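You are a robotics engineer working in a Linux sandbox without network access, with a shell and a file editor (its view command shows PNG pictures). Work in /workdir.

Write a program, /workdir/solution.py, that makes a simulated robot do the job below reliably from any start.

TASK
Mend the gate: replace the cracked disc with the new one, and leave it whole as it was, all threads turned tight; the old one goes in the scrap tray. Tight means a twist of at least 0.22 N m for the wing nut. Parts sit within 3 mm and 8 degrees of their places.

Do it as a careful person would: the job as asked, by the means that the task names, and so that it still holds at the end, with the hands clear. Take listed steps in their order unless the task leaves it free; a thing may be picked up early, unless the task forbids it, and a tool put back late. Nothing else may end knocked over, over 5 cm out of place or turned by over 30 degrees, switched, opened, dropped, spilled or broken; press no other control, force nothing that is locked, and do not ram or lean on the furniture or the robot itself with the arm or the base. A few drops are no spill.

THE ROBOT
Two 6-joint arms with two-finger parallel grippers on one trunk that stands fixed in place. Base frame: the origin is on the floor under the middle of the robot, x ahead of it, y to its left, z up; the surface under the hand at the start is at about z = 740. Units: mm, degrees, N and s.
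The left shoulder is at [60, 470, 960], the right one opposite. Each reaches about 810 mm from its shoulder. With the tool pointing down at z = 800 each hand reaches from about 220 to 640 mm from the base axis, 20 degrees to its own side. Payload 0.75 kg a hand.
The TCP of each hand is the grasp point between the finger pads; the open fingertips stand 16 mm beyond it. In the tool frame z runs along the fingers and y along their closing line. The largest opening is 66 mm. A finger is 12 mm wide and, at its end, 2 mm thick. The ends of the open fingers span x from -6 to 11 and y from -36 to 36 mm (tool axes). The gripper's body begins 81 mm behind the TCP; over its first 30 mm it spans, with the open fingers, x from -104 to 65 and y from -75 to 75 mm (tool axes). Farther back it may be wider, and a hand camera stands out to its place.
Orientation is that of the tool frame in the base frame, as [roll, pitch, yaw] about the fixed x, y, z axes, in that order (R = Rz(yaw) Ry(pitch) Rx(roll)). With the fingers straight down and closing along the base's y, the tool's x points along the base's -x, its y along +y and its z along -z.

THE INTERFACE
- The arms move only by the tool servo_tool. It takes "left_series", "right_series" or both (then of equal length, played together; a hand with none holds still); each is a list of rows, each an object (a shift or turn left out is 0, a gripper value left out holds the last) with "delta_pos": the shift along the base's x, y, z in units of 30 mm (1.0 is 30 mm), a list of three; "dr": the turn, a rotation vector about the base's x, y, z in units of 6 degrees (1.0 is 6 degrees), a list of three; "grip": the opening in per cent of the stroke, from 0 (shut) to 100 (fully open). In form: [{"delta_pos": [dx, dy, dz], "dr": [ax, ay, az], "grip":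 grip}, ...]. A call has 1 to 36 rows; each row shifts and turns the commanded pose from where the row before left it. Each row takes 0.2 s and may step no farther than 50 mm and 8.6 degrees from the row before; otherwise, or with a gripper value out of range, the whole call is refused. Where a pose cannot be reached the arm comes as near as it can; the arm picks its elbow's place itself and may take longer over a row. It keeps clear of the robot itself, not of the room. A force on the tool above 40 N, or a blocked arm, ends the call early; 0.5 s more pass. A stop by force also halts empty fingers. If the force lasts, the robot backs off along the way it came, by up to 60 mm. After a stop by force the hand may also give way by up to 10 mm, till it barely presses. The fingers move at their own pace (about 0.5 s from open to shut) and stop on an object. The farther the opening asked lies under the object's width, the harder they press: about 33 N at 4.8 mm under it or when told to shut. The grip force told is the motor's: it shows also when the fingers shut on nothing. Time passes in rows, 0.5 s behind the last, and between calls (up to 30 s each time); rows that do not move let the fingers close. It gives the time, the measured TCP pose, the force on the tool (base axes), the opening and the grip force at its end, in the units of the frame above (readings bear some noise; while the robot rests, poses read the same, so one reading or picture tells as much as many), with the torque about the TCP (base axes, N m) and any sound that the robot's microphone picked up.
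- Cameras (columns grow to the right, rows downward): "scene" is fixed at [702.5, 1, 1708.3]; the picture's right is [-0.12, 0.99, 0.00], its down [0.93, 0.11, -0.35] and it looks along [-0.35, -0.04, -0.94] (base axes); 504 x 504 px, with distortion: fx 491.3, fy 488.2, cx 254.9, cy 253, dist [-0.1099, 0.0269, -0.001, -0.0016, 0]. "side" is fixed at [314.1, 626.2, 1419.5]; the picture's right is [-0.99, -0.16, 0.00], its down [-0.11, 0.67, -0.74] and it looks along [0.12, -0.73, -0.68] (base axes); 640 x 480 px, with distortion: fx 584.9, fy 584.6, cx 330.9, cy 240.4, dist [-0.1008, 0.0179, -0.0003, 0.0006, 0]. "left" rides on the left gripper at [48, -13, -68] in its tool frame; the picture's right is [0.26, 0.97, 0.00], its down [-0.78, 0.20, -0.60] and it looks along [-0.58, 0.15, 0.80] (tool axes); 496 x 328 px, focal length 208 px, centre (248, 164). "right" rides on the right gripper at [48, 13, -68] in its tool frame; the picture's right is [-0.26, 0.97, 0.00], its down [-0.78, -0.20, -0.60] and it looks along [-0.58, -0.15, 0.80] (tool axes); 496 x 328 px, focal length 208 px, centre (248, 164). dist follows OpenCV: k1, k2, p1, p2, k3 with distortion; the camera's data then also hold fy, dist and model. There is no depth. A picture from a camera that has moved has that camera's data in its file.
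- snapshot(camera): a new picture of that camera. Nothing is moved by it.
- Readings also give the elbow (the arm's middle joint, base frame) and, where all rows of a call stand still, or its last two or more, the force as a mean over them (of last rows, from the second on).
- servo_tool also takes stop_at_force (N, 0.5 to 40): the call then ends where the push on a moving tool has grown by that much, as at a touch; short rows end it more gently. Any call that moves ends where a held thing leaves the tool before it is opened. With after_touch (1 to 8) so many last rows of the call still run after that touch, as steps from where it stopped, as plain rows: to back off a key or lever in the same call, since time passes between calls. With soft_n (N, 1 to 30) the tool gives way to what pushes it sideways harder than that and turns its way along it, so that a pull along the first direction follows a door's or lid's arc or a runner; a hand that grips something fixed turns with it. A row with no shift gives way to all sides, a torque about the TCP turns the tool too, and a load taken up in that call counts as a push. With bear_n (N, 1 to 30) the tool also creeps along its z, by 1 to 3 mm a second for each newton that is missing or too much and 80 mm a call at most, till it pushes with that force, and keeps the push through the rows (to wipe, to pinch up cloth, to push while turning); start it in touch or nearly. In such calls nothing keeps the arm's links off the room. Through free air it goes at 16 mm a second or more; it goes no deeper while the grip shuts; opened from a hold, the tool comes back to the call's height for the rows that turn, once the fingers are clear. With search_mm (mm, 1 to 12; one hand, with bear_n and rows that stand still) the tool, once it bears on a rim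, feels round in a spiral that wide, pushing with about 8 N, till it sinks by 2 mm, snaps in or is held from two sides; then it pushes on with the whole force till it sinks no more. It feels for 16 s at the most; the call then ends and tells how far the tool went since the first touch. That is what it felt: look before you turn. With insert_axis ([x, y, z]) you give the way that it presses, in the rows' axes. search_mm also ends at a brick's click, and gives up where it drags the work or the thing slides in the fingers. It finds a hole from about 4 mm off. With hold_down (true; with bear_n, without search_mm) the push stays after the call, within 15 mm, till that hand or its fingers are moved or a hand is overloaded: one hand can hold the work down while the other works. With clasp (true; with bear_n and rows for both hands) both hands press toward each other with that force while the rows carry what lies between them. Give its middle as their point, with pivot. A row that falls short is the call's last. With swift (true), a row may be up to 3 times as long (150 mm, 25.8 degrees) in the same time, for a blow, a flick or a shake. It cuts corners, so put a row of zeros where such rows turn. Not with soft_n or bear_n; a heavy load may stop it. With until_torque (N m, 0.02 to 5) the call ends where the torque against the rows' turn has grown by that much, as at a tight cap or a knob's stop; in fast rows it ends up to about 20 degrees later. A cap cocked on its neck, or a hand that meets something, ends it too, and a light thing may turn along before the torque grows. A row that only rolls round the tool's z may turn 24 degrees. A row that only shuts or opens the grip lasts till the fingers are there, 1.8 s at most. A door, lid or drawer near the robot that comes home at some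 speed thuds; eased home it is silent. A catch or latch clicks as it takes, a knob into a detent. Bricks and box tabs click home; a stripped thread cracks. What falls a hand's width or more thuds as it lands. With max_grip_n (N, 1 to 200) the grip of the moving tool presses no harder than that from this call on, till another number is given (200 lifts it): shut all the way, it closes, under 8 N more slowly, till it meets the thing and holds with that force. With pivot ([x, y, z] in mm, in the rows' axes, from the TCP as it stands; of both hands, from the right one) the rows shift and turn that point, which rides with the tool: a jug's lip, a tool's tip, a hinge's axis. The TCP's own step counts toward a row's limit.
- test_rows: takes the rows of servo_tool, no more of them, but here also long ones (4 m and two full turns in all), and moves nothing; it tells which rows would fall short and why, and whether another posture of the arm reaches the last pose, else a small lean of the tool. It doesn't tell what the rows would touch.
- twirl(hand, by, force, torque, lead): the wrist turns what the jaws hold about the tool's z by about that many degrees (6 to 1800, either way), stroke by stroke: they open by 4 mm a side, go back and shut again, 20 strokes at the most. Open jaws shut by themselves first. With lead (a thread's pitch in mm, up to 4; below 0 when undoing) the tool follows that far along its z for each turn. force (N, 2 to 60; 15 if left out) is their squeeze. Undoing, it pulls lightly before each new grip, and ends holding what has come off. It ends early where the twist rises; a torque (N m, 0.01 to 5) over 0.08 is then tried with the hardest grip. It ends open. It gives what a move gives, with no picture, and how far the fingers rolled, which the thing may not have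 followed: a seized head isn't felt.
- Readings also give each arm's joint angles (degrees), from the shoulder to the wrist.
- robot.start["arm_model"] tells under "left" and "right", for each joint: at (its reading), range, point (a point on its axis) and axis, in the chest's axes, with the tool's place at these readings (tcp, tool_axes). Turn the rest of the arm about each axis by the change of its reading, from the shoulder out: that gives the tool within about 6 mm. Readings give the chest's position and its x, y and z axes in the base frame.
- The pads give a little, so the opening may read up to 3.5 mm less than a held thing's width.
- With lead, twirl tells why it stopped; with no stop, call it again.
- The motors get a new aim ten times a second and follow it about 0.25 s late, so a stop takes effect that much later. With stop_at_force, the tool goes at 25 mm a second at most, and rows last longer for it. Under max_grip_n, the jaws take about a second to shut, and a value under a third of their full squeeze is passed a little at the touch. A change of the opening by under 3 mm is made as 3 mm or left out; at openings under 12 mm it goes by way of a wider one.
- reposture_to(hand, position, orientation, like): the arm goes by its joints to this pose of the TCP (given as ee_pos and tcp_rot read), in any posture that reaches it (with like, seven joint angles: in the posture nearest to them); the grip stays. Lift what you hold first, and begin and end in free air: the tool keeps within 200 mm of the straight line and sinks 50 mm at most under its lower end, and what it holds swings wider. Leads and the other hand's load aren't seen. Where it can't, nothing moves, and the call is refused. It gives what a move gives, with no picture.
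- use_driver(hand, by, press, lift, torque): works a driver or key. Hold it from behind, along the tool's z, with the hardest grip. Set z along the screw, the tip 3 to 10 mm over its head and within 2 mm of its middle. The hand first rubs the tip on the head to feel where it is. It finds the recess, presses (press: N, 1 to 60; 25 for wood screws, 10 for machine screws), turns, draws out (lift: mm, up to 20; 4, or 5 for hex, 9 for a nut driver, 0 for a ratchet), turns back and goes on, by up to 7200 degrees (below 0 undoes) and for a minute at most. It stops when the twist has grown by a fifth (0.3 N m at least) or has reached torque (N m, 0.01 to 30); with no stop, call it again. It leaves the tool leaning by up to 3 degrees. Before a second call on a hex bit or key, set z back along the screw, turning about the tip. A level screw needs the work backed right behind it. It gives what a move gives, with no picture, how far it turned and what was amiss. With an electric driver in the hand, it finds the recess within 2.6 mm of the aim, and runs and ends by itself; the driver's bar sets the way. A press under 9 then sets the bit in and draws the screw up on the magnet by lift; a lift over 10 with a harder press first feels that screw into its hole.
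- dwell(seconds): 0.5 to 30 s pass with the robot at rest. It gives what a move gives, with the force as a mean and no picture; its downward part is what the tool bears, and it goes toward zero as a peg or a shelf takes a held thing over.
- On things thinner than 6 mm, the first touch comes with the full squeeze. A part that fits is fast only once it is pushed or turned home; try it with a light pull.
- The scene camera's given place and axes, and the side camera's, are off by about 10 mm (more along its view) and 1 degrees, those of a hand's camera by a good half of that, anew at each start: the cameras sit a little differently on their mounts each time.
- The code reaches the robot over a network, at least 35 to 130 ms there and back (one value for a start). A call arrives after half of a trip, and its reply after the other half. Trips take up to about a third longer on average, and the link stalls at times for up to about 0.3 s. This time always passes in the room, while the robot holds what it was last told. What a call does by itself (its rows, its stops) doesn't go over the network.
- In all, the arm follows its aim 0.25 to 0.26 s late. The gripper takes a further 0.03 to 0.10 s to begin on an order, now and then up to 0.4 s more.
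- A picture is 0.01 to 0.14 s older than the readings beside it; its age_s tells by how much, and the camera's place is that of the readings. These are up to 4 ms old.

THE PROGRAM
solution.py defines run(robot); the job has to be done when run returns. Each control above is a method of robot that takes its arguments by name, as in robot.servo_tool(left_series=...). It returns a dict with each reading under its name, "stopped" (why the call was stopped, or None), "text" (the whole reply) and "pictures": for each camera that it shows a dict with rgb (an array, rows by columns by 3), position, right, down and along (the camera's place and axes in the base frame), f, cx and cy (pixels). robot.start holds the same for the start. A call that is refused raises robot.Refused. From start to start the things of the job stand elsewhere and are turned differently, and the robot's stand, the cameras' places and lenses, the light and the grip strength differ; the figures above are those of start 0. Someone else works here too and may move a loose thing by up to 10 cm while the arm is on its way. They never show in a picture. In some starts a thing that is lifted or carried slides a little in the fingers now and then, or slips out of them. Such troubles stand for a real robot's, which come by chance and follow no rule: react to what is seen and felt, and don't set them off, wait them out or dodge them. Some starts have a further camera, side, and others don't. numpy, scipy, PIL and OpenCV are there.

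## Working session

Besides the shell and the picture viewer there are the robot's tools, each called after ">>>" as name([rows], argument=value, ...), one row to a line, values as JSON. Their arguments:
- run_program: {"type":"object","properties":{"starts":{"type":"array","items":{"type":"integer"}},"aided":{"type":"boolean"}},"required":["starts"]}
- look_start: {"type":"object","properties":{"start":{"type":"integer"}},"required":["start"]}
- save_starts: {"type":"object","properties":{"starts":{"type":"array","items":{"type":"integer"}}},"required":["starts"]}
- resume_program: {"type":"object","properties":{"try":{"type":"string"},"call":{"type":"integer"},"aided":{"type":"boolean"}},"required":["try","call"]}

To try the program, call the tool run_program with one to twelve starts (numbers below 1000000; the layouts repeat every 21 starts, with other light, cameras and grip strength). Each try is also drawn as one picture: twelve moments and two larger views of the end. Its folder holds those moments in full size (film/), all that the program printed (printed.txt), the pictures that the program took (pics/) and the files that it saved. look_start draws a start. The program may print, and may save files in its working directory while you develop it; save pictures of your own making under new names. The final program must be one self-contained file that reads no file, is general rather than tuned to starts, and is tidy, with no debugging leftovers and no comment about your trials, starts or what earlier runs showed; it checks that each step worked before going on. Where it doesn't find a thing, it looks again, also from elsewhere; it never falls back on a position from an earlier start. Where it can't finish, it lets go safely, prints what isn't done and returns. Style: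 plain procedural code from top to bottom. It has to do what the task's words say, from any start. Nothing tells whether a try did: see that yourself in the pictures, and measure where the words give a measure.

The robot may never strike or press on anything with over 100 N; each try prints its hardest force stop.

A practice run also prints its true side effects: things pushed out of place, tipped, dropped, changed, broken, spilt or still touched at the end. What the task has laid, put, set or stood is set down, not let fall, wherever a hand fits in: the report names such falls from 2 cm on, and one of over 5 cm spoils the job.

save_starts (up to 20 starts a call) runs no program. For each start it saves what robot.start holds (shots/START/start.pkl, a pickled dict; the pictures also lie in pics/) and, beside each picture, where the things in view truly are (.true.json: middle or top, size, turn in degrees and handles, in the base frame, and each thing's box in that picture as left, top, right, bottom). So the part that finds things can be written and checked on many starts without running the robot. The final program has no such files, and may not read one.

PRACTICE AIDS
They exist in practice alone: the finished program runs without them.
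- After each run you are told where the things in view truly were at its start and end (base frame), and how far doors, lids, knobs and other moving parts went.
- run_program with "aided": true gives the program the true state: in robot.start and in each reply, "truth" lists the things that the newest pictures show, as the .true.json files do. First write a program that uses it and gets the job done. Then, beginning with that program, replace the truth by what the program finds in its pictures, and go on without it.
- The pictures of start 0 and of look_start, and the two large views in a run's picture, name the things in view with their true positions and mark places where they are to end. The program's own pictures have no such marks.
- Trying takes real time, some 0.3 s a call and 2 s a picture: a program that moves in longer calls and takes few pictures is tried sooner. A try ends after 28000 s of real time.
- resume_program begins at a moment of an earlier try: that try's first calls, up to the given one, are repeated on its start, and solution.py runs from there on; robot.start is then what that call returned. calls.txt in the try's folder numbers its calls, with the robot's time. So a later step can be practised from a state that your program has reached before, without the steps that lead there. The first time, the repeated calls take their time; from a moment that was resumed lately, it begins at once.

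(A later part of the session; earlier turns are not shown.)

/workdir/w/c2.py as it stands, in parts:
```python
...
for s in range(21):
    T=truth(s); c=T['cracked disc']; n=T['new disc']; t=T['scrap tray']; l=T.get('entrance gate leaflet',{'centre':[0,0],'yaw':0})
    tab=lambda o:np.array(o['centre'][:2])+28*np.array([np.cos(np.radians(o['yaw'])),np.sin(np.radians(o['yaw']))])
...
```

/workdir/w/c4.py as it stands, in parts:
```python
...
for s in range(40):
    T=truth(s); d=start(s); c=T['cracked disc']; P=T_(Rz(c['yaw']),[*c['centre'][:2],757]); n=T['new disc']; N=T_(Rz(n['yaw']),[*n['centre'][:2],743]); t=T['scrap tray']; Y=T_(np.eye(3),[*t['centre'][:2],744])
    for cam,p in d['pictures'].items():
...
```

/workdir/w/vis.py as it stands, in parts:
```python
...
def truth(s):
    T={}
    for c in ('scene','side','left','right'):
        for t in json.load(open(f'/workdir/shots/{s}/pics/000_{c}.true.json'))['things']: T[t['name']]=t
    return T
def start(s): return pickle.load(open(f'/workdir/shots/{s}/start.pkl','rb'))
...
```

```bash
cd /workdir; cat src/20_vision.py; cat src/30_parts.py
```

```text
# ---------------------------------------------------------------- pictures

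def told_camera(picture):
    axes = np.c_[picture["right"], picture["down"], picture["along"]]
    return frame(Rotation.from_matrix(axes).as_matrix(), picture["position"])


def project(picture, pose, points):
    """Pixels of points given in a frame whose pose in the camera is known."""
    seen = carry(pose, points)
    x, y = np.moveaxis(seen[..., :2] / np.maximum(seen[..., 2:], 1.0), -1, 0)
    if picture.get("dist") is not None:
        k1, k2, p1, p2, k3 = picture["dist"]
        r2 = np.minimum(x * x + y * y, 1.5)
        gain = 1 + k1 * r2 + k2 * r2 ** 2 + k3 * r2 ** 3
        x, y = (x * gain + 2 * p1 * x * y + p2 * (r2 + 2 * x * x),
                y * gain + p1 * (r2 + 2 * y * y) + 2 * p2 * x * y)
    return np.stack([picture["f"] * x + picture["cx"], picture.get("fy", picture["f"]) * y + picture["cy"]], -1)


def sample(image, pixels):
    pixels = pixels.astype(np.float32)
    return cv2.remap(image, pixels[..., 0], pixels[..., 1], cv2.INTER_LINEAR)


def soften(image, sigma=0.6):
    return cv2.GaussianBlur(image.astype(np.float32), (0, 0), sigma)


def clear_of_fingers(picture):
    """1 where the picture shows the room, 0 on the fingers and at the border."""
    rgb = soften(picture["rgb"], 1)
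    dark = ((rgb.max(2) < 45) & (rgb[..., 1] - rgb[..., 0] < 5)).astype(np.uint8)
    _, labels = cv2.connectedComponents(cv2.morphologyEx(dark, cv2.MORPH_OPEN, np.ones((7, 7))))
    hidden = np.isin(labels, [label for label in set(labels[-1]) if label]).astype(np.uint8)
    hidden[[0, -1]] = hidden[:, [0, -1]] = 1
    return 1.0 - cv2.dilate(hidden, np.ones((7, 7))).astype(np.float32)


# An outline is an array of rows: a point on an edge, then the edge's direction.
# Seen from the camera, the brighter side lies to the left of that direction.

def polygon(corners, z=0.0, spacing=3.3):
    rows = []
    for a, b in zip(np.array(corners, float), np.roll(corners, -1, 0)):
        length = np.linalg.norm(b - a)
        count = max(1, round((length - 2) / spacing))
        for run in 1 + (length - 2) * (np.arange(count) + 0.5) / count:
            rows.append([*(a + (b - a) * run / length), z, *((b - a) / length), 0])
    return np.array(rows)


def circle(x, y, z, radius, count, sense=1):
    angles = np.arange(count) * 2 * np.pi / count
    cos, sin, one = np.cos(angles), np.sin(angles), np.ones(count)
    return np.c_[x + radius * cos, y + radius * sin, z * one, -sense * sin, sense * cos, 0 * one]


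def panel_outline():
    side = [(-46, -95)]
    for middle in 81 + (2 * np.arange(10) - 9) * 254 / 21:
        side += [(middle - 6.15, -95), (middle - 6.15, -100), (middle + 6.15, -100), (middle + 6.15, -95)]
    side.append((208, -95))
    corners = list(side)
    for y in (-68, 68):
        corners += [(208, y - 6.5), (212, y - 6.5), (212, y + 6.5), (208, y + 6.5)]
    corners += [(x, -y) for x, y in side[::-1]]
    for y in np.arange(3, -4, -1) * 380 / 15:
        corners += [(-46, y + 6.28), (-41, y + 6.28), (-41, y - 6.28), (-46, y - 6.28)]
    slots = [polygon([(190.6, y - 6.3), (190.6, y + 6.3), (195.4, y + 6.3), (195.4, y - 6.3)])
             for y in range(-72, 73, 24)]
    return np.vstack([polygon(corners)] + slots)


def finger_outline(gap):
    rows = []
    for side in (-1, 1):
        mirror, out = np.array([1, side, 1]), np.array([0, gap / 2, 0])
        for point, way, runs, sense in (((8.26, 2.03, 16), (0.202, 0.43, -1), np.linspace(2, 26, 16), -1),
                                        ((6.1, -0.14, 16), (-1, 0, 0), np.linspace(1.5, 6, 6), 1),
                                        ((-1.41, -0.16, 16), (-0.364, 0.1, -1), np.linspace(3, 40, 16), 1)):
            way = np.array(way) * mirror
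            rows += [np.r_[(point + out) * mirror + run * way, -sense * side * way] for run in runs]
    return np.array(rows)


def edge_normals(picture, pose, outline):
    """Pixels of an outline and the unit normals there, pointing to the brighter side."""
    pixels = project(picture, pose, outline[:, :3])
    along = project(picture, pose, outline[:, :3] + 0.05 * outline[:, 3:]) - pixels
    normals = np.c_[along[:, 1], -along[:, 0]]
    return pixels, normals / (np.linalg.norm(normals, axis=1)[:, None] + 1e-12)


def hunt_edges(picture, image, clear, pose, outline, shift, turn, steep):
    """Search widely about a guessed pose for the one where the outline lies on the picture's edges."""
    random = np.random.default_rng(0)
    best = pose[None]
    for blur, scale, count in ((5, 1, 5000), (3, 0.4, 3000), (2, 0.15, 2000), (1.2, 0.06, 1500)):
        smooth = soften(image, blur) * blur / 8
        slope = np.dstack([cv2.Sobel(smooth, -1, 1, 0) * clear, cv2.Sobel(smooth, -1, 0, 1) * clear])
        steps = random.normal(size=(count, 6)) * scale * np.repeat([shift, turn], 3)
        steps[:len(best)] = 0
        poses = np.tile(np.eye(4), (count, 1, 1))
        poses[:, :3, :3], poses[:, :3, 3] = rot(steps[:, 3:]), steps[:, :3]
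        poses = poses @ best[np.arange(count) % len(best)]
        seen = outline[:, :3] @ poses[:, :3, :3].transpose(0, 2, 1) + poses[:, None, :3, 3]
        rise = (sample(slope, project(picture, np.eye(4), seen)) * edge_normals(picture, best[0], outline)[1]).sum(2)
        best = poses[np.argsort(-np.tanh(rise / steep).sum(1))[:20]]
    return best[0]


def fit_edges(picture, image, clear, pose, outline, spread, reaches=(4, 3, 2, 2, 2), least=6.0):
    """Refine a pose on the edges nearby; spread is how far each of its six parts may be off.

    Gives the pose, the number of edge points that agree and the number in view."""
    image, total = soften(image), np.zeros(7)
    prior = np.diag((0.3 / np.r_[spread, 0.5]) ** 2)
    rows = np.arange(len(outline))
    for reach in reaches:
        pixels, normals = edge_normals(picture, pose, outline)
        runs = np.arange(-reach - 1, reach + 1.01, 0.5)
        profile = sample(image, pixels[:, None] + runs[:, None] * normals[:, None])
        rise = profile[:, 2:] - profile[:, :-2]
        peak = 1 + rise[:, 1:-1].argmax(1)
        before, top, after = (rise[rows, peak + k] for k in (-1, 0, 1))
        found = runs[peak + 1] + 0.5 * np.clip(0.5 * (before - after) / np.minimum(before - 2 * top + after, -1e-6), -1, 1)
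        shown = sample(clear, pixels[None])[0] > 0.99
        good = shown & (top > least) & (top >= before) & (top >= after)
        slopes = [((project(picture, pose @ nudge(1e-3 * part), outline[:, :3]) - pixels) * normals).sum(1) / 1e-3
                  for part in np.eye(6)]
        jacobian = np.column_stack(slopes + [np.ones(len(outline))])
        found, step = found - total[6], np.zeros(7)
        for width in (1, 1, 0.25, 0.25, 0.25, 0.25):
            weights = good / (1 + ((found - jacobian @ step) / (reach * width)) ** 2) ** 2
            step = np.linalg.solve(jacobian.T * weights @ jacobian + prior, jacobian.T * weights @ found - prior @ total)
        pose, total = pose @ nudge(step), total + step
    return pose, int((good & (np.abs(found - jacobian @ step) < 0.6)).sum()), int(shown.sum())


def find_mount(arm, picture):
    """Where the hand's camera truly sits, from the outline of the fingers in its picture."""
    side = 1 if arm.hand == "left" else -1
    right, along = np.array([0.2555 * side, 0.9668, 0]), np.array([-0.5768, 0.1526 * side, 0.8025])
    drawn = frame(Rotation.from_matrix(np.c_[right, np.cross(along, right), along]).as_matrix(),
                  (47.6, -12.6 * side, -67.9))
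    grey = picture["rgb"].mean(2)
    outline, clear = finger_outline(arm.gap), np.ones(grey.shape, np.float32)
    pose = hunt_edges(picture, np.log(np.clip(grey, 15, 90)), clear, inv(drawn), outline, 4.5, 0.5, 0.33)
    pose[:3, :3] = inv(drawn)[:3, :3]
    pose = hunt_edges(picture, np.log(np.clip(grey, 15, 90)), clear, pose, outline, 1.5, 0.0, 0.33)
    pose, agreed, shown = fit_edges(picture, np.minimum(grey, 130), clear, pose, outline, [5, 5, 5, 0.4, 0.4, 0.4],
                                    (3, 2, 2, 2, 2), 4.0)
    return inv(pose), agreed


def look(arm):
    """A new picture of the hand's camera."""
    picture = dict(S.robot.snapshot(camera=arm.hand)["pictures"][arm.hand])
    picture["clear"] = clear_of_fingers(picture)
    return picture


def camera(arm):
    return tool(arm) @ arm.mount


def update_state(arm, seen):
    """Kalman step on the joints' bend and the panel's place, given the tool's pose in the panel's frame."""
    S.doubt += np.diag(np.r_[np.full(12, 0.07), 3.0, 3.0, 1.5] ** 2)
    noise = np.diag(np.array([0.1, 0.1, 0.1, 0.1, 0.1, 0.1]) ** 2)
    before = S.state.copy()
    for _ in range(3):
        pose, jacobian = forward(arm, joints(arm))
        slopes = np.zeros((6, 15))
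        slopes[:, arm.part] = jacobian
        slopes[:2, 12:14] = -np.eye(2)
        slopes[:, 14] = -np.r_[np.radians(np.cross([0, 0, 1], pose[:3, 3] - panel()[:3, 3])), 0, 0, 1]
        miss = offset(pose, panel() @ seen) + slopes @ (S.state - before)
        gain = S.doubt @ slopes.T @ np.linalg.inv(slopes @ S.doubt @ slopes.T + noise)
        S.state = before + gain @ miss
    S.doubt = S.doubt - gain @ slopes @ S.doubt


def sight_panel(arm, picture, wide=False):
    """Measure the panel in a hand's picture and bring the arm's and the panel's place up to date."""
    red, pose = picture["rgb"][..., 0], inv(camera(arm)) @ panel()
    if wide:
        pose = hunt_edges(picture, red, picture["clear"], pose, PANEL[::2], 5.0, 2.3, 15.0)
    pose, agreed, shown = fit_edges(picture, red, picture["clear"], pose, PANEL, [10, 10, 10, 5, 5, 5])
    if agreed < max(45, 0.6 * shown):
        return False if wide else sight_panel(arm, picture, True)
    update_state(arm, inv(arm.mount @ pose))
    return True


PANEL = panel_outline()


# ---------------------------------------------------------------- the loose parts in pictures

# A shape is an array of rows: a point on an edge, the edge's direction, the normals of the two
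# faces that meet there, and 1 if the edge shows only where it is the outline of a round wall.

def tube(x, y, bottom, top, radius, count, hole=False):
    rows = []
    for angle in np.arange(count) * 360 / count:
        out, along, up = rot([0, 0, angle]).T
        place, wall = np.array([x, y, 0]) + radius * out, -out if hole else out
        rows.append([*(place + top * up), *along, *up, *wall, 0])
        if not hole:
            rows.append([*(place + bottom * up), *along, *wall, *wall, 0])
            faces = [*rot([0, 0, 180 / count]) @ out, *rot([0, 0, -180 / count]) @ out]
            rows += [[*(place + z * up), *up, *faces, 1] for z in np.arange(bottom + 2, top - 1.5, 2)]
    return np.array(rows)


def block(pose, size, spacing=2.0):
    rows = []
    for shift in range(3):
        (way, first, second), (length, a, b) = np.roll(pose[:3, :3].T, shift, 0), np.roll(size, shift)
        count = max(1, round(length / spacing) - 1)
        for u, v in ((1, 1), (1, -1), (-1, 1), (-1, -1)):
            for run in length * ((np.arange(count) + 1) / (count + 1) - 0.5):
                place = pose[:3, 3] + run * way + u * a / 2 * first + v * b / 2 * second
                rows.append([*place, *way, *(u * first), *(v * second), 0])
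    return np.array(rows)


def disc_shape(radius=41.0, hole=3.5, tab=(28.0, 18.0, 11.0, 15.0), gate=(-24.0, 12.0), vent=1.5):
    vents = [tube(x, y, 0, 3, vent, 4, True) for x in (-6, 0, 6) for y in (18, 24, 30)]
    return np.vstack([tube(0, 0, 0, 3, radius, 72), tube(0, 0, 0, 3, hole, 12, True), tube(gate[0], 0, 0, 3, gate[1], 36, True),
                      block(flat(tab[0], 0, 3 + tab[3] / 2), tab[1:], 3.0)] + vents)


def spacer_shape(radius=9.0, hole=3.6, height=16.0):
    return np.vstack([tube(0, 0, 0, height, radius, 32), tube(0, 0, 0, height, hole, 16, True)])


def nut_shape(radius=7.0, hole=3.2, height=10.0, wing=(11.0, 12.0, 45.0, 14.0, 3.5, 8.0)):
    one = frame(rot([0, -wing[2], 0]), (wing[0], 0, wing[1]))
    wings = np.vstack([block(flat(0, 0, 0, yaw) @ one, wing[3:], 1.5) for yaw in (0, 180)])
    wings = wings[(np.abs(wings[:, 0]) > radius) | (wings[:, 2] > height)]
    return np.vstack([tube(0, 0, 0, height, radius, 28), tube(0, 0, 0, height, hole, 20, True), wings])


def edge_field(picture):
    """How strongly and in which direction edges run at each pixel, as a vector of twice their angle."""
    if "field" not in picture:
        image = soften(16 * np.sqrt(picture["rgb"] + 4.0), 0.7)
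        dx, dy = cv2.Scharr(image, -1, 1, 0) / 32, cv2.Scharr(image, -1, 0, 1) / 32
        xx, yy, xy = (dx * dx).mean(2), (dy * dy).mean(2), (dx * dy).mean(2)
        scale = soften(xx + yy, 2) + 2 * np.median(xx + yy) + 0.5
        picture["field"] = np.dstack([(xx - yy) / scale, 2 * xy / scale])
    return picture["field"]


def edge_support(picture, field, poses, shape):
    """For each pose in the camera: the support of each of the shape's edge points, and whether it shows."""
    turns = poses[:, :3, :3].transpose(0, 2, 1)
    seen, ways = shape[:, :3] @ turns + poses[:, None, :3, 3], shape[:, 3:6] @ turns
    eyes = -(turns @ poses[:, :3, 3:])[..., 0]
    first, second = (eyes @ shape[:, k:k + 3].T > (shape[:, :3] * shape[:, k:k + 3]).sum(1) for k in (6, 9))
    pixels = project(picture, np.eye(4), seen)
    u, v = (ways[..., k] * seen[..., 2] - ways[..., 2] * seen[..., k] for k in (0, 1))
    values = sample(field, pixels)
    support = (values[..., 0] * (v * v - u * u) - values[..., 1] * 2 * u * v) / (u * u + v * v + 1e-9)
    shows = (first | second) & ~(first & second & (shape[:, 12] > 0)) & (sample(picture["clear"], pixels) > 0.5)
    return support * shows, shows


def fit_shape(picture, pose, shape, reach, count=2500):
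    """Find a shape near a pose in the camera; reach is how far each part of the pose may be off.

    Gives the pose and the mean support of its edges."""
    random, reach = np.random.default_rng(0), np.array(reach, float)
    size, pixel = np.abs(shape[:, :3]).max(), pose[2, 3] / picture["f"]
    grain = np.r_[np.full(3, pixel), np.full(3, np.degrees(pixel / size))]
    steps = random.uniform(-1, 1, (2 * count, 6)) * reach
    for blur, spread, keep in ((2.5, 2.5, 120), (1.5, 1.2, 40), (0.8, 0.6, 12), (0, 0.3, 6), (0, 0.15, 3), (0, 0, 1)):
        field = soften(edge_field(picture), blur) if blur else edge_field(picture)
        poses = np.tile(np.eye(4), (len(steps), 1, 1))
        poses[:, :3, :3], poses[:, :3, 3] = rot(steps[:, 3:] * [1, 1, 0]) @ rot(steps[:, 3:] * [0, 0, 1]), steps[:, :3]
        support, shows = edge_support(picture, field, pose @ poses, shape[::2] if blur > 1 else shape)
        order = np.argsort(-support.sum(1))[:keep]
        best = steps[order]
        steps = best[np.arange(min(count, 150 * keep)) % keep]
        steps[keep:] += random.normal(size=steps[keep:].shape) * np.minimum(spread * grain, reach / 2)
        steps = np.clip(steps, -reach, reach)
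    return pose @ poses[order[0]], support[order[0]].sum() / max(shows[order[0]].sum(), 40)
```

```bash
cd /workdir; cat src/x_common.py; ls src w; cat src/x8.py; cat w/pv.py; cat w/d1.py; cat w/shots.py; cat w/vis.py; cat w/a4.py
```

```text
import pickle
np.set_printoptions(precision=2,suppress=True,linewidth=200,sign=' ',floatmode='fixed')
LOG=[]
def truths(r): return {t['name']:t for t in r.get('truth',[])}
def arm_start(arm): return tool(arm)[:3,3]
def f1(v): return '['+' '.join('%.1f'%x for x in v)+']'
def tell(tag,arm,goal=None):
    r=S.reply; h=arm.hand
    print('%4.0f %-8s'%(r['time_s'],tag),f1(carry(inv(panel())@tool(arm),TIP)),'tilt',f1(np.degrees(tool(arm)[:2,2])),'yaw %.0f'%heading(inv(panel())@tool(arm)),'gap',arm.gap,'Fz',r[h+'_wrist_force'][2],'Tz',r[h+'_ft_torque'][2],'lag %.1f'%(arm.aim-arm.angles)[5],'n',getattr(S,'tries',''),r['stopped'] or '',' '.join(l for l in extra(r) if 'allow' not in l and l.strip())[:150]); S.tries=''
def shot(arm,tag='',sight=True,names=('wing nut','nuc end panel')):
    r=S.robot.snapshot(camera=arm.hand)
    picture=dict(r['pictures'][arm.hand]); picture["clear"] = clear_of_fingers(picture)
    ok=sight_panel(arm,picture) if sight else None
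    T=truths(r)
    LOG.append(dict(tag=tag,pic={k:v for k,v in picture.items() if k!='clear'},cam=camera(arm),tool=tool(arm),panel=panel(),truth=T,hand=arm.hand,gap=arm.gap,mount=arm.mount))
    print('     shot',len(LOG)-1,tag,ok,f1(S.state[12:]),' | '.join('%s %d %d %d y%d t%d'%(n[:3],*T[n]['centre'],T[n]['yaw'],T[n]['tilt']) for n in names if n in T))
    return picture
def pinch(place,yaw): return upright(*place,yaw)@frame(place=-TIP)
def home_yaw(arm,place): return np.degrees(np.arctan2(*(arm.shoulder-place)[1::-1]))
def begin(robot):
    d=robot.start; S.robot=robot; S.reply=d; t=truths(d)['cracked disc']
    S.arms=[make_arm(h,d) for h in HANDS]; S.state=np.r_[np.zeros(12),t['centre'][:2],t['yaw']]; S.doubt=np.diag(np.r_[[.5,.5,.5,2,2,3]*2,5,5,1]**2)
    for a in S.arms:
        p=dict(d['pictures'][a.hand]); a.mount,n=find_mount(a,p); p['clear']=clear_of_fingers(p); print(a.hand,n,sight_panel(a,p,True),bend(a))
    arm=min(S.arms,key=lambda a:stretch(a,upright(*panel()[:2,3],790,0)))
    other=S.arms[1-S.arms.index(arm)]
    swing_to(other,upright(300,other.side*330,960,180)); swing_to(arm,upright(*arm_start(arm),180))
    return arm,other
def extra(r):
    return [l for l in r['text'].split('\n') if not l.startswith(('left_','right_','chest','time_s'))]
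def run(robot):
    try: experiment(robot)
    finally: pickle.dump(LOG,open('log.pkl','wb'))

def ext(arm,cam='scene',tag=''):
    try: r=S.robot.snapshot(camera=cam)
    except S.robot.Refused: return
    LOG.append(dict(tag=tag,pic=dict(r['pictures'][cam]),truth=truths(r)))
def G(h,yaw,x=0,y=0): return pinch(carry(panel(),(x,y,h)),yaw)
def quiet(arm):
    return sight_panel(arm,look(arm))
def off_nut(arm):
    home=home_yaw(arm,panel()[:3,3])
    yaw=home-60+wrap(heading(panel())-(home-60),180)
    move(arm,G(70,yaw),gap=30); quiet(arm); move(arm,G(48,yaw),12); relax(arm); quiet(arm)
    settle(arm,G(40,yaw),within=1.5,level=4); quiet(arm)
    for k in range(14):
        settle(arm,G(22+min(k*.5,5),yaw),within=1.5)
        grip(arm,0)
        by=home+90-yaw
        if k==0:
            c=press(arm,8); roll(arm,60,8); ease_off(arm,c); by-=60
        roll(arm,by); grip(arm,46); roll(arm,-180); yaw=home-90; quiet(arm)
    return yaw
src:
10_base.py
20_vision.py
30_parts.py
x1.py
x2.py
x3.py
x4.py
x5.py
x6.py
x7.py
x8.py
x_common.py

w:
a1.py
a2.py
a3.py
a4.py
a5.py
a6.py
a7.py
a8.py
b1.py
b2.py
b3.py
b4.py
b5.py
c1.py
c2.py
c3.py
c4.py
d1.py
fing.py
fing2.py
kin.py
l2.py
l3.py
list.py
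m.png
m2.png
mounts.pkl
p.sh
pv.py
res3.pkl
res4.pkl
shots.py
t1.py
t2.py
views.pkl
views2.pkl
vis.py
def trial(arm,name,held,offs):
    yaw=heading(panel())+180
    point=held[:3,3]
    def over(h,dx=0,dy=0):
        g=upright(0,0,0,yaw); g[:3,3]=carry(panel(),(dx,dy,h))-carry(g,point); return g
    def where(): return f1(carry(inv(panel())@tool(arm),point))
    for dx,dy,search in offs:
        swing_to(arm,over(65)); move(arm,over(42),8); relax(arm); shot(arm,name+' hover',names=(name,))
        settle(arm,over(34,dx,dy),point,.5); n=S.tries; shot(arm,name+' near',names=(name,)); a=where()
        glide(arm,over(21,dx,dy),point); quiet(arm); b=where()
        print(name,dx,dy,'n',n,a,'->',b,'Fz',S.reply[arm.hand+'_wrist_force'][2])
        if search:
            t=S.reply['time_s']; before=tool(arm)
            send(arm,[{}]*2,bear_n=search,search_mm=5); 
            p=forward(arm,arm.aim)[0]; p[:3,3]+=tool(arm)[:3,3]-before[:3,3]; arm.aim=solve(arm,p,arm.aim)
            print('   search',S.reply['time_s']-t,S.reply['stopped'],[l for l in extra(S.reply) if 'allow' not in l],S.reply[arm.hand+'_wrist_force'])
            shot(arm,name+' searched',names=(name,'nuc end panel')); print('   ->',where())
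        h=carry(inv(panel())@tool(arm),point)[2]
        glide(arm,raised(tool(arm),45-h))
def park(arm,held,x,y,yaw):
    g=upright(0,0,0,yaw); g[:3,3]=carry(panel(),(x,y,0))-carry(g,held[:3,3])
    move(arm,raised(g,42)); move(arm,raised(g,12),8); glide(arm,raised(g,-3)); tell('down',arm); grip(arm,30); 
    for h in (18,40):
        glide(arm,raised(g,h)); shot(arm,'parked',names=('wing nut','spacer'))
OFFS=[(0,0,0),(0,0,0),(2,0,8),(0,-3,8),(-2.5,1,4)]
def experiment(robot):
    arm,other=begin(robot)
    yaw=off_nut(arm)
    settle(arm,G(27,yaw),within=.7); shot(arm,'free'); grip(arm,0); held=inv(tool(arm))@panel()@flat(0,0,25); held[1,3]=0; print(held[:3,3])
    glide(arm,raised(tool(arm),20)); shot(arm,'lifted')
    trial(arm,'wing nut',held,OFFS)
    yaw=heading(panel())+180
    park(arm,held,-15,-68,yaw)
    move(arm,G(45,yaw),gap=34); relax(arm); shot(arm,'spacer'); settle(arm,G(30,yaw),level=4); settle(arm,G(8,yaw)); shot(arm,'spacer at'); grip(arm,0); tell('grip',arm)
    held=inv(tool(arm))@panel()@flat(0,0,3); held[1,3]=0; print(held[:3,3])
    glide(arm,raised(tool(arm),38)); shot(arm,'lifted',names=('spacer','nuc end panel'))
    trial(arm,'spacer',held,OFFS)
    park(arm,held,35,-70,yaw)
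    yaw=heading(panel())+180
    move(arm,G(55,yaw,30),gap=28); relax(arm); shot(arm,'disc',names=('cracked disc',)); settle(arm,G(30,yaw,30),level=4); shot(arm,'disc',names=()); settle(arm,G(6,yaw,30)); shot(arm,'disc at',names=()); grip(arm,0); tell('grip',arm)
    held=inv(tool(arm))@panel(); held[1,3]=0; print(held[:3,3])
    glide(arm,raised(tool(arm),40)); shot(arm,'lifted',names=('cracked disc','nuc end panel'))
    trial(arm,'cracked disc',held,OFFS)
    park(arm,held,90,20,yaw+40)
    for y in (0,90):
        move(arm,G(60,yaw+y)); shot(arm,'bare',names=()); move(arm,G(35,yaw+y)); shot(arm,'bare',names=())
import sys,glob,pickle,time; sys.path.insert(0,'/workdir/w'); from vis import save,tile
exec(''.join(open(f).read() for f in sorted(glob.glob('/workdir/src/[0-9]*.py'))))
np.set_printoptions(precision=2,suppress=True,linewidth=200)
def load(r):
    L=pickle.load(open(glob.glob('/workdir/runs/'+r)[0]+'/log.pkl','rb'))
    for l in L:
        if 'cam' in l and 'clear' not in l['pic']: l['pic']['clear']=clear_of_fingers(l['pic'])
    return L
def overlay(p,pose,shape,half=45,k=4,text='',centre=(0,0,8)):
    sup,sh=edge_support(p,edge_field(p),pose[None],shape); px=project(p,pose,shape[:,:3]); c=project(p,pose,np.array(centre,float))
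    M=np.array([[k,0,k*(half-c[0])],[0,k,k*(half-c[1])]],float)
    im=cv2.warpAffine(p['rgb'],M,(int(2*half*k),int(2*half*k)),flags=cv2.INTER_CUBIC); im=(255*(im/255.)**.7).astype(np.uint8)
    for q,s,v in zip(px,sup[0],sh[0]):
        if v: cv2.circle(im,tuple(int(round(x)) for x in M@np.r_[q,1]),1,(0,255,0) if s>.5 else (255,0,0),-1)
    cv2.putText(im,text,(3,14),0,.45,(255,255,0),1); return im
def pz(P): return np.r_[P[:3,3],heading(P)]
from pv import *
L=load('014_start0'); ims=[]
for i in (1,2,13,19,33):
    l=L[i]; p=l['pic']; C=inv(l['cam'])@l['panel']; t=l['truth']['wing nut']; t0=time.time()
    P,q=fit_shape(p,C@flat(0,0,t['foot_top_z'][0]-757),nut_shape(),[3,3,1,0,0,90]); print(i,pz(inv(C)@P),q,wrap(t['yaw']-heading(l['panel']),180),time.time()-t0)
    ims.append(overlay(p,P,nut_shape(),40,5,'%d %.2f'%(i,q)))
for i in (1,2,13,19,36):
    l=L[i]; p=l['pic']; C=inv(l['cam'])@l['panel']; t0=time.time()
    P,q=fit_shape(p,C,disc_shape(),[4,4,1,0,0,180]); print(i,pz(inv(C)@P),q,time.time()-t0)
    ims.append(overlay(p,P,disc_shape(),80,2.5,'%d %.2f'%(i,q)))
save('m.png',tile(ims,5))
import sys; sys.path.insert(0,'/workdir/w'); from vis import *
import glob
d=sorted(glob.glob('/workdir/runs/'+sys.argv[1]+'*'))[0]
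L=pickle.load(open(d+'/log.pkl','rb'))
idx=eval(sys.argv[2]) if len(sys.argv)>2 else range(len(L)); k=float(sys.argv[3]) if len(sys.argv)>3 else 1; n=int(sys.argv[4]) if len(sys.argv)>4 else int(4/k)
box=eval(sys.argv[5]) if len(sys.argv)>5 else (0,0,496,328)
ims=[]
for i in idx:
    im=L[i]['pic']['rgb']
    if im.shape[:2]!=(328,496): im=cv2.resize(im,(496,328))
    im=cv2.resize(im[box[1]:box[3],box[0]:box[2]],None,fx=k,fy=k,interpolation=cv2.INTER_CUBIC); cv2.putText(im,'%d %s'%(i,L[i]['tag']),(4,16),0,.55,(255,255,0),1); ims.append(im)
save('m.png',tile(ims,n))
import numpy as np, cv2, pickle, json
from scipy.spatial.transform import Rotation as Rot
np.set_printoptions(precision=2,suppress=True,linewidth=200)
def T_(R,t):
    T=np.eye(4); T[:3,:3]=R; T[:3,3]=t; return T
def Rz(a): return Rot.from_euler('z',a,degrees=True).as_matrix()
def cam_T(p):
    R=np.c_[p['right'],p['down'],p['along']]
    return T_(Rot.from_matrix(R).as_matrix(),p['position'])
def proj(p,Tco,P):
    X=P@Tco[:3,:3].T+Tco[:3,3]
    x=X[...,0]/X[...,2]; y=X[...,1]/X[...,2]
    if p.get('dist') is not None:
        k1,k2,p1,p2,k3=p['dist']; r2=x*x+y*y; g=1+k1*r2+k2*r2**2+k3*r2**3
        x,y=x*g+2*p1*x*y+p2*(r2+2*x*x), y*g+p1*(r2+2*y*y)+2*p2*x*y
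    return np.stack([p['f']*x+p['cx'],p.get('fy',p['f'])*y+p['cy']],-1)
def rect(p,Tco,xr,yr,s,z=0):
    xs=np.arange(xr[0],xr[1],1/s); ys=np.arange(yr[1],yr[0],-1/s)
    X,Y=np.meshgrid(xs,ys); uv=proj(p,Tco,np.stack([X,Y,X*0+z],-1)).astype(np.float32)
    return cv2.remap(p['rgb'],uv[...,0],uv[...,1],cv2.INTER_CUBIC)
def truth(s):
    T={}
    for c in ('scene','side','left','right'):
        for t in json.load(open(f'/workdir/shots/{s}/pics/000_{c}.true.json'))['things']: T[t['name']]=t
    return T
def start(s): return pickle.load(open(f'/workdir/shots/{s}/start.pkl','rb'))
def save(name,im): cv2.imwrite('/workdir/w/'+name,np.ascontiguousarray(im[:,:,::-1]) if im.ndim==3 else im)
def tile(ims,n):
    ims=list(ims)
    while len(ims)%n: ims.append(ims[0]*0)
    return np.vstack([np.hstack(ims[i:i+n]) for i in range(0,len(ims),n)])

def poly_samples(V,step,margin=1.0,z=0,closed=True):
    V=np.array(V,float); P=[];N=[]
    for a,b in zip(V,np.roll(V,-1,0)) if closed else zip(V[:-1],V[1:]):
        L=np.linalg.norm(b-a); t=(b-a)/L
        k=max(1,int(round((L-2*margin)/step)))
        for u in margin+(L-2*margin)*(np.arange(k)+.5)/k:
            P.append([*(a+u*t),z]); N.append([t[1],-t[0],0])
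    return np.array(P),np.array(N)
def circ(c,r,n,z=0,sign=1):
    a=np.arange(n)*2*np.pi/n; N=np.c_[np.cos(a),np.sin(a),0*a]
    return N*r+[c[0],c[1],z], N*sign
def panel_outline(x0=-46,L=250,W=200,d=4,tw=14,ty=70.6,td=4,g=0):
    V=[]; s=L/21; h=W/2
    for i in range(21):
        y=-h+(d if i%2 else 0); e=g if i%2==0 else -g
        V+=[(x0+i*s-(e if i else 0),y),(x0+(i+1)*s+(e if i<20 else 0),y)]
    for c in (-ty,ty): V+=[(x0+L,c-tw/2),(x0+L+td,c-tw/2),(x0+L+td,c+tw/2),(x0+L,c+tw/2)]
    V+=[(x,-y) for x,y in V[41::-1]]
    s=W/17
    for i in range(1,17,2): V+=[(x0,h-i*s-g),(x0+d,h-i*s-g),(x0+d,h-(i+1)*s+g),(x0,h-(i+1)*s+g)]
    return V
def step_T(x): return T_(Rot.from_rotvec(x[:3]).as_matrix(),x[3:6])
def measure(p,img,Tco,P,N,C,rng):
    """edge = brighter inside along channel weights C; returns uv, normal, offset, strength"""
    uv=proj(p,Tco,P); tang=np.cross([0,0,1.],N)
    t=proj(p,Tco,P+.1*tang)-uv; n=np.c_[t[:,1],-t[:,0]]; n/=np.linalg.norm(n,axis=1)[:,None]+1e-9
    n*=np.sign(((proj(p,Tco,P+.1*N)-uv)*n).sum(1))[:,None]
    s=np.arange(-rng-1,rng+1.01,.5)
    g=(uv[:,None]+s[None,:,None]*n[:,None]).astype(np.float32)
    prof=(cv2.remap(img,g[...,0],g[...,1],cv2.INTER_LINEAR,borderMode=cv2.BORDER_REPLICATE)*C[:,None]).sum(-1)
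    d=prof[:,:-2]-prof[:,2:]
    k=1+np.argmax(d[:,1:-1],1); i=np.arange(len(P))
    a,b,c=d[i,k-1],d[i,k],d[i,k+1]
    off=s[k+1]+.5*np.clip(.5*(a-c)/np.minimum(a-2*b+c,-1e-6),-1,1)
    H,W=img.shape[:2]
    z=(P@Tco[2,:3]+Tco[2,3])
    ok=(uv[:,0]>2)&(uv[:,0]<W-3)&(uv[:,1]>2)&(uv[:,1]<H-3)&(b>=a)&(b>=c)&(z>10)
    return uv,n,off,b*ok
def fit(p,Tco,P,N,C,ranges=(6,4,3,2,2,2),mask=None,thr=6):
    img=cv2.GaussianBlur(p['rgb'].astype(np.float32),(0,0),.6)
    bias=0
    for rng in ranges:
        uv,n,off,b=measure(p,img,Tco,P,N,C,rng)
        ok=b>thr
        if mask is not None:
            ij=np.clip(np.round(uv).astype(int),0,[img.shape[1]-1,img.shape[0]-1]); ok&=~mask[ij[:,1],ij[:,0]]
        J=np.stack([((proj(p,Tco@step_T(np.eye(6)[k]*1e-4),P)-uv)*n).sum(1)/1e-4 for k in range(6)]+[np.ones(len(P))],1)
        x=np.zeros(7); x[6]=bias
        for it in range(6):
            r=off-J@x; w=ok/(1+(r/(rng*.2 if it>1 else rng))**2)**2
            x=np.linalg.solve(J.T@(J*w[:,None])+np.diag([100,100,100,.01,.01,.01,1]),J.T@(w*off))
        Tco=Tco@step_T(x); bias=x[6]
    r=off-J@x
    return Tco,dict(r=r,w=w,ok=ok,bias=bias,uv=uv,n=n,off=off,inl=(ok&(abs(r)<.6)),J=J)
def finger_mask(p):
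    g=cv2.GaussianBlur(p['rgb'],(0,0),1).max(2)
    m=cv2.morphologyEx((g<38).astype(np.uint8),cv2.MORPH_OPEN,np.ones((9,9)))
    return cv2.dilate(m,np.ones((9,9)))>0
def coarse(p,Tco,P,N,C,mask,sig,seed=0):
    rs=np.random.default_rng(seed)
    img=p['rgb'].astype(np.float32)
    H,W=img.shape[:2]
    best=None
    Tcs=np.array([Tco])
    for blur,sc,n in ((5,1,6000),(3,.4,4000),(2,.15,3000),(1.2,.06,2000)):
        f=cv2.GaussianBlur(img[...,0],(0,0),blur)
        gx=cv2.Sobel(f,-1,1,0)*blur/8; gy=cv2.Sobel(f,-1,0,1)*blur/8
        uv,nn,_,_=measure(p,img,Tcs[0],P,N,C,2)
        x=rs.normal(size=(n,6))*sig*sc; x[:len(Tcs)]=0
        D=np.tile(np.eye(4),(n,1,1)); D[:,:3,:3]=Rot.from_rotvec(x[:,:3]).as_matrix(); D[:,:3,3]=x[:,3:]
        Ts=D@Tcs[np.arange(n)%len(Tcs)]
        X=P@Ts[:,:3,:3].transpose(0,2,1)+Ts[:,None,:3,3]
        u=(p['f']*X[...,0]/X[...,2]+p['cx']); v=(p['f']*X[...,1]/X[...,2]+p['cy'])
        ok=(u>0)&(u<W-1)&(v>0)&(v<H-1)&(X[...,2]>10)
        u=np.clip(u+.5,0,W-1).astype(int); v=np.clip(v+.5,0,H-1).astype(int)
        s=-(gx[v,u]*nn[:,0]+gy[v,u]*nn[:,1])*np.sign(C.sum(1))
        s=(np.tanh(s/15)*ok*~mask[v,u]).sum(1)
        Tcs=Ts[np.argsort(-s)[:20]]
    return Tcs[0]
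def draw(p,uv,good,k=2):
    im=cv2.resize(p['rgb'],None,fx=k,fy=k,interpolation=cv2.INTER_CUBIC)
    for a,g in zip(uv,good):
        if abs(a).max()<2000: cv2.circle(im,(int((a[0]+.5)*k),int((a[1]+.5)*k)),1,(0,255,0) if g else (255,0,0),-1)
    return im
def panel_model(x0=-46,L=250,W=200,d=4,tw=14,ty=70.6,td=4,g=0,sx=188,sw=4,sl=11.8,sp=23.53,R=41,hx=-25,hr=12,zd=3,disc=True):
    G=[poly_samples(panel_outline(x0,L,W,d,tw,ty,td,g),3.3)+([1,0,0],0)]
    for k in range(-3,4):
        G.append(poly_samples([(sx-sw/2,k*sp-sl/2),(sx-sw/2,k*sp+sl/2),(sx+sw/2,k*sp+sl/2),(sx+sw/2,k*sp-sl/2)],3.3)+([1,0,0],1))
    if disc:
        G.append(circ((0,0),R,80,zd,-1)+([1,0,0],2))
        G.append(circ((hx,0),hr,30,zd,-1)+([1,0,0],3))
    return np.vstack([g[0] for g in G]),np.vstack([g[1] for g in G]),np.vstack([np.tile(g[2],(len(g[0]),1)) for g in G]).astype(np.float32),np.concatenate([[g[3]]*len(g[0]) for g in G])
def pose_T(r,h): return T_(Rot.from_euler('xyz',r[h+'_tcp_rot'],degrees=True).as_matrix(),r[h+'_ee_pos'])
def show(T): return '%s %s'%(T[:3,3],Rot.from_matrix(T[:3,:3]).as_rotvec(degrees=True))

PP=dict(x0=-46,L=254,W=200,d=5,d2=5,tw=13,ty=68,td=4,g=0.1,g2=0.05,sx=193,sw=4.8,sl=12.6,sp=24,R=41,hx=-24,hr=12.1,zd=3,lx=0,ls=254/21,ss=190/15)
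def panel_outline(x0,L,W,d,d2,tw,ty,td,g,g2,lx,ls,ss,**k):
    h=W/2; V=[(x0,-h+d)]; mid=x0+L/2+lx
    for i in range(10):
        c=mid+(2*i-9)*ls; a,b=c-ls/2-g,c+ls/2+g
        V+=[(a,-h+d),(a,-h),(b,-h),(b,-h+d)]
    V+=[(x0+L,-h+d)]; side=list(V)
    for c in (-ty,ty): V+=[(x0+L,c-tw/2),(x0+L+td,c-tw/2),(x0+L+td,c+tw/2),(x0+L,c+tw/2)]
    V+=[(x,-y) for x,y in side[::-1]]
    for i in range(3,-4,-1):
        c=2*i*ss; a,b=c+ss/2-g2,c-ss/2+g2
        V+=[(x0,a),(x0+d2,a),(x0+d2,b),(x0,b)]
    return V
def polyk(V,ks,z=0):
    V=np.array(V,float); P=[];N=[]
    for a,b,k in zip(V,np.roll(V,-1,0),ks):
        L=np.linalg.norm(b-a); t=(b-a)/L
        for u in 1+(L-2)*(np.arange(k)+.5)/k:
            P.append([*(a+u*t),z]); N.append([t[1],-t[0],0])
    return np.array(P),np.array(N)
_V=np.array(panel_outline(**PP)); KS=np.maximum(1,np.round((np.linalg.norm(_V-np.roll(_V,-1,0),axis=1)-2)/3.3)).astype(int)
def panel_model(disc=True,**kw):
    q=dict(PP); q.update(kw); globals().update({'_'+k:v for k,v in q.items()})
    G=[polyk(panel_outline(**q),KS)+([1,0,0],0)]
    for k in range(-3,4):
        G.append(polyk([(_sx-_sw/2,k*_sp-_sl/2),(_sx-_sw/2,k*_sp+_sl/2),(_sx+_sw/2,k*_sp+_sl/2),(_sx+_sw/2,k*_sp-_sl/2)],[3,1,3,1])+([1,0,0],1))
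    if disc:
        G.append(circ((0,0),_R,80,_zd,-1)+([1,0,0],2))
        G.append(circ((_hx,0),_hr,30,_zd,-1)+([1,0,0],3))
    return np.vstack([g[0] for g in G]),np.vstack([g[1] for g in G]),np.vstack([np.tile(g[2],(len(g[0]),1)) for g in G]).astype(np.float32),np.concatenate([[g[3]]*len(g[0]) for g in G])
def finger_mask(p):
    g=cv2.GaussianBlur(p['rgb'],(0,0),1).astype(int)
    m=cv2.morphologyEx(((g.max(2)<45)&(g[...,1]-g[...,0]<5)).astype(np.uint8),cv2.MORPH_OPEN,np.ones((7,7)))
    n,lab=cv2.connectedComponents(m)
    m=np.isin(lab,[k for k in set(lab[-1]) if k]).astype(np.uint8)
    return cv2.dilate(m,np.ones((7,7)))>0
import sys; sys.path.insert(0,'/workdir/w'); from vis import *
P,N,C,G=panel_model()
acc=[];res=[]
for s in range(40):
  for c in ('scene','side'):
    d=start(s); t=truth(s)['cracked disc']; p=d['pictures'].get(c)
    if p is None: continue
    Two=T_(Rz(t['yaw']),t['centre'][:2]+[757]); T0=np.linalg.inv(cam_T(p))@Two
    im=rect(p,T0,(-100,260),(-150,150),1)[...,0].astype(np.float32)
    tp=np.zeros((220,274),np.float32); tp[12:208,12:260]=1; cv2.circle(tp,(56,110),41,.3,-1)
    m=cv2.matchTemplate(im,tp,cv2.TM_CCOEFF_NORMED); _,sc,_,(x,y)=cv2.minMaxLoc(m)
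    T=T0@T_(np.eye(3),[x+56-100,150-y-110,0])
    T,f=fit(p,T,P,N,C,ranges=(3,3,2,2,1.5,1.5,1.5))
    if f['inl'].mean()>.6:
        acc.append(rect(p,T,(-60,220),(-115,115),6)); res.append((p,T))
        print(s,c,f['inl'].mean().round(2),f['bias'].round(2))
im=np.median(acc,0).astype(np.uint8)
V=np.array(panel_outline(**PP)); cv2.polylines(im,[np.round(np.c_[(V[:,0]+60)*6,(115-V[:,1])*6]).astype(np.int32)],True,(255,0,0))
save('m.png',im); pickle.dump(res,open('w/res4.pkl','wb'))
```

View /workdir/start0/pics/000_scene.png

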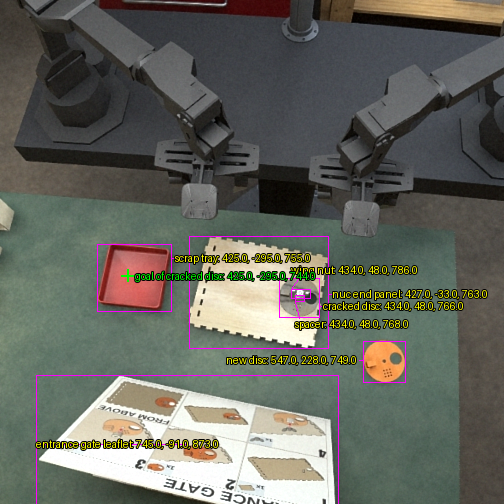

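```bash
cd /workdir; python - <<'E'
import sys; sys.path.insert(0,'w'); from vis import *
import json
print(json.dumps(truth(0),indent=0).replace('\n',' '))
for s in range(21):
    T=truth(s)
    print(s,' | '.join('%s %d %d y%d'%(n[:4],*T[n]['centre'][:2],T[n]['yaw']) for n in ('cracked disc','new disc','scrap tray','entrance gate leaflet','honey section') if n in T), 'side' in start(s)['pictures'])
E
python w/shots.py 015_start1 "range(0,58,3)" 0.8 5
```

```text
{ "nuc end panel": { "name": "nuc end panel", "centre": [ 427.0, -33.0, 763.0 ], "size": [ 254.0, 200.0, 46.0 ], "yaw": -95.0, "tilt": 0, "foot_top_z": [ 740.0, 786.0 ], "box": [ 225, 13, 422, 158 ] }, "new disc": { "name": "new disc", "centre": [ 547.0, 228.0, 749.0 ], "size": [ 82.0, 82.0, 18.0 ], "yaw": -72.0, "tilt": 0, "foot_top_z": [ 740.0, 758.0 ], "box": [ 450, 110, 489, 124 ] }, "spacer": { "name": "spacer", "centre": [ 434.0, 48.0, 768.0 ], "size": [ 18.0, 18.0, 16.0 ], "yaw": -95.0, "tilt": 0, "foot_top_z": [ 760.0, 776.0 ], "box": [ 362, 89, 380, 101 ] }, "wing nut": { "name": "wing nut", "centre": [ 434.0, 48.0, 786.0 ], "size": [ 36.0, 14.0, 20.0 ], "yaw": -95.0, "tilt": 0, "foot_top_z": [ 776.0, 796.0 ], "box": [ 364, 94, 392, 106 ] }, "cracked disc": { "name": "cracked disc", "centre": [ 434.0, 48.0, 766.0 ], "size": [ 82.0, 82.0, 18.0 ], "yaw": -95.0, "tilt": 0, "foot_top_z": [ 757.0, 775.0 ], "box": [ 340, 66, 397, 112 ] }, "scrap": { "name": "scrap", "top": [ 425.0, -295.0, 744.0 ], "size": [ 124.0, 124.0 ], "yaw": -90.0 }, "scrap tray": { "name": "scrap tray", "centre": [ 425.0, -295.0, 755.0 ], "size": [ 130.0, 130.0, 30.0 ], "yaw": -90.0, "tilt": 0, "foot_top_z": [ 740.0, 770.0 ], "box": [ 106, 83, 209, 162 ] }, "entrance gate leaflet": { "name": "entrance gate leaflet", "centre": [ 745.0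, -91.0, 873.0 ], "size": [ 420.0, 193.0, 265.0 ], "yaw": -95.0, "tilt": 0, "foot_top_z": [ 740.0, 1005.0 ], "box": [ 200, 190, 428, 328 ] } }
0 crac 434 48 y-95 | new  547 228 y-72 | scra 425 -295 y-90 | entr 745 -91 y-95 True
1 crac 363 42 y-89 | new  534 87 y-24 | scra 425 -295 y-90 | entr 747 -77 y-79 True
2 crac 361 -40 y-100 | new  471 100 y-4 | scra 375 -345 y-90 | entr 707 -145 y-102 True
3 crac 424 45 y-78 | new  525 226 y-111 | scra 425 -295 y-90 True
4 crac 429 68 y-93 | new  599 155 y89 | scra 475 -245 y-90 True
5 crac 423 82 y-78 | new  397 283 y106 | scra 425 -295 y-90 True
6 crac 481 110 y-104 | new  499 268 y-44 | scra 425 -295 y-90 True
7 crac 454 -31 y-89 | new  504 154 y70 | scra 475 -345 y-90 True
8 crac 351 3 y-100 | new  535 66 y-5 | scra 375 -395 y-90 True
9 crac 481 -77 y-88 | new  533 102 y146 | scra 525 -395 y-90 | entr 762 -168 y-78 True
10 crac 380 18 y-81 | new  429 149 y-103 | scra 375 -345 y-90 | entr 733 -7 y-99 True
11 crac 379 -37 y-95 | new  571 71 y44 | scra 425 -345 y-90 | entr 798 -190 y-82 True
12 crac 418 140 y-95 | new  509 262 y-4 | scra 425 -195 y-90 True
13 crac 475 103 y-81 | new  514 288 y-102 | scra 425 -245 y-90 True
14 crac 367 86 y-96 | new  399 227 y-51 | scra 375 -345 y-90 | entr 720 -76 y-92 True
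15 crac 412 31 y-84 | new  570 177 y108 | scra 425 -295 y-90 | entr 802 -88 y-96 True
16 crac 485 -60 y-98 | new  460 132 y32 | scra 475 -395 y-90 True
17 crac 401 37 y-70 | new  671 187 y-59 | scra 425 -295 y-90 True
18 crac 415 57 y-95 | new  411 173 y-98 | scra 425 -245 y-90 | entr 771 75 y-106 True
19 crac 421 114 y-58 | new  535 285 y-12 | scra 425 -195 y-90 True
20 crac 389 -71 y-81 | new  382 111 y-80 | scra 375 -395 y-90 | entr 695 -51 y-106 True
```

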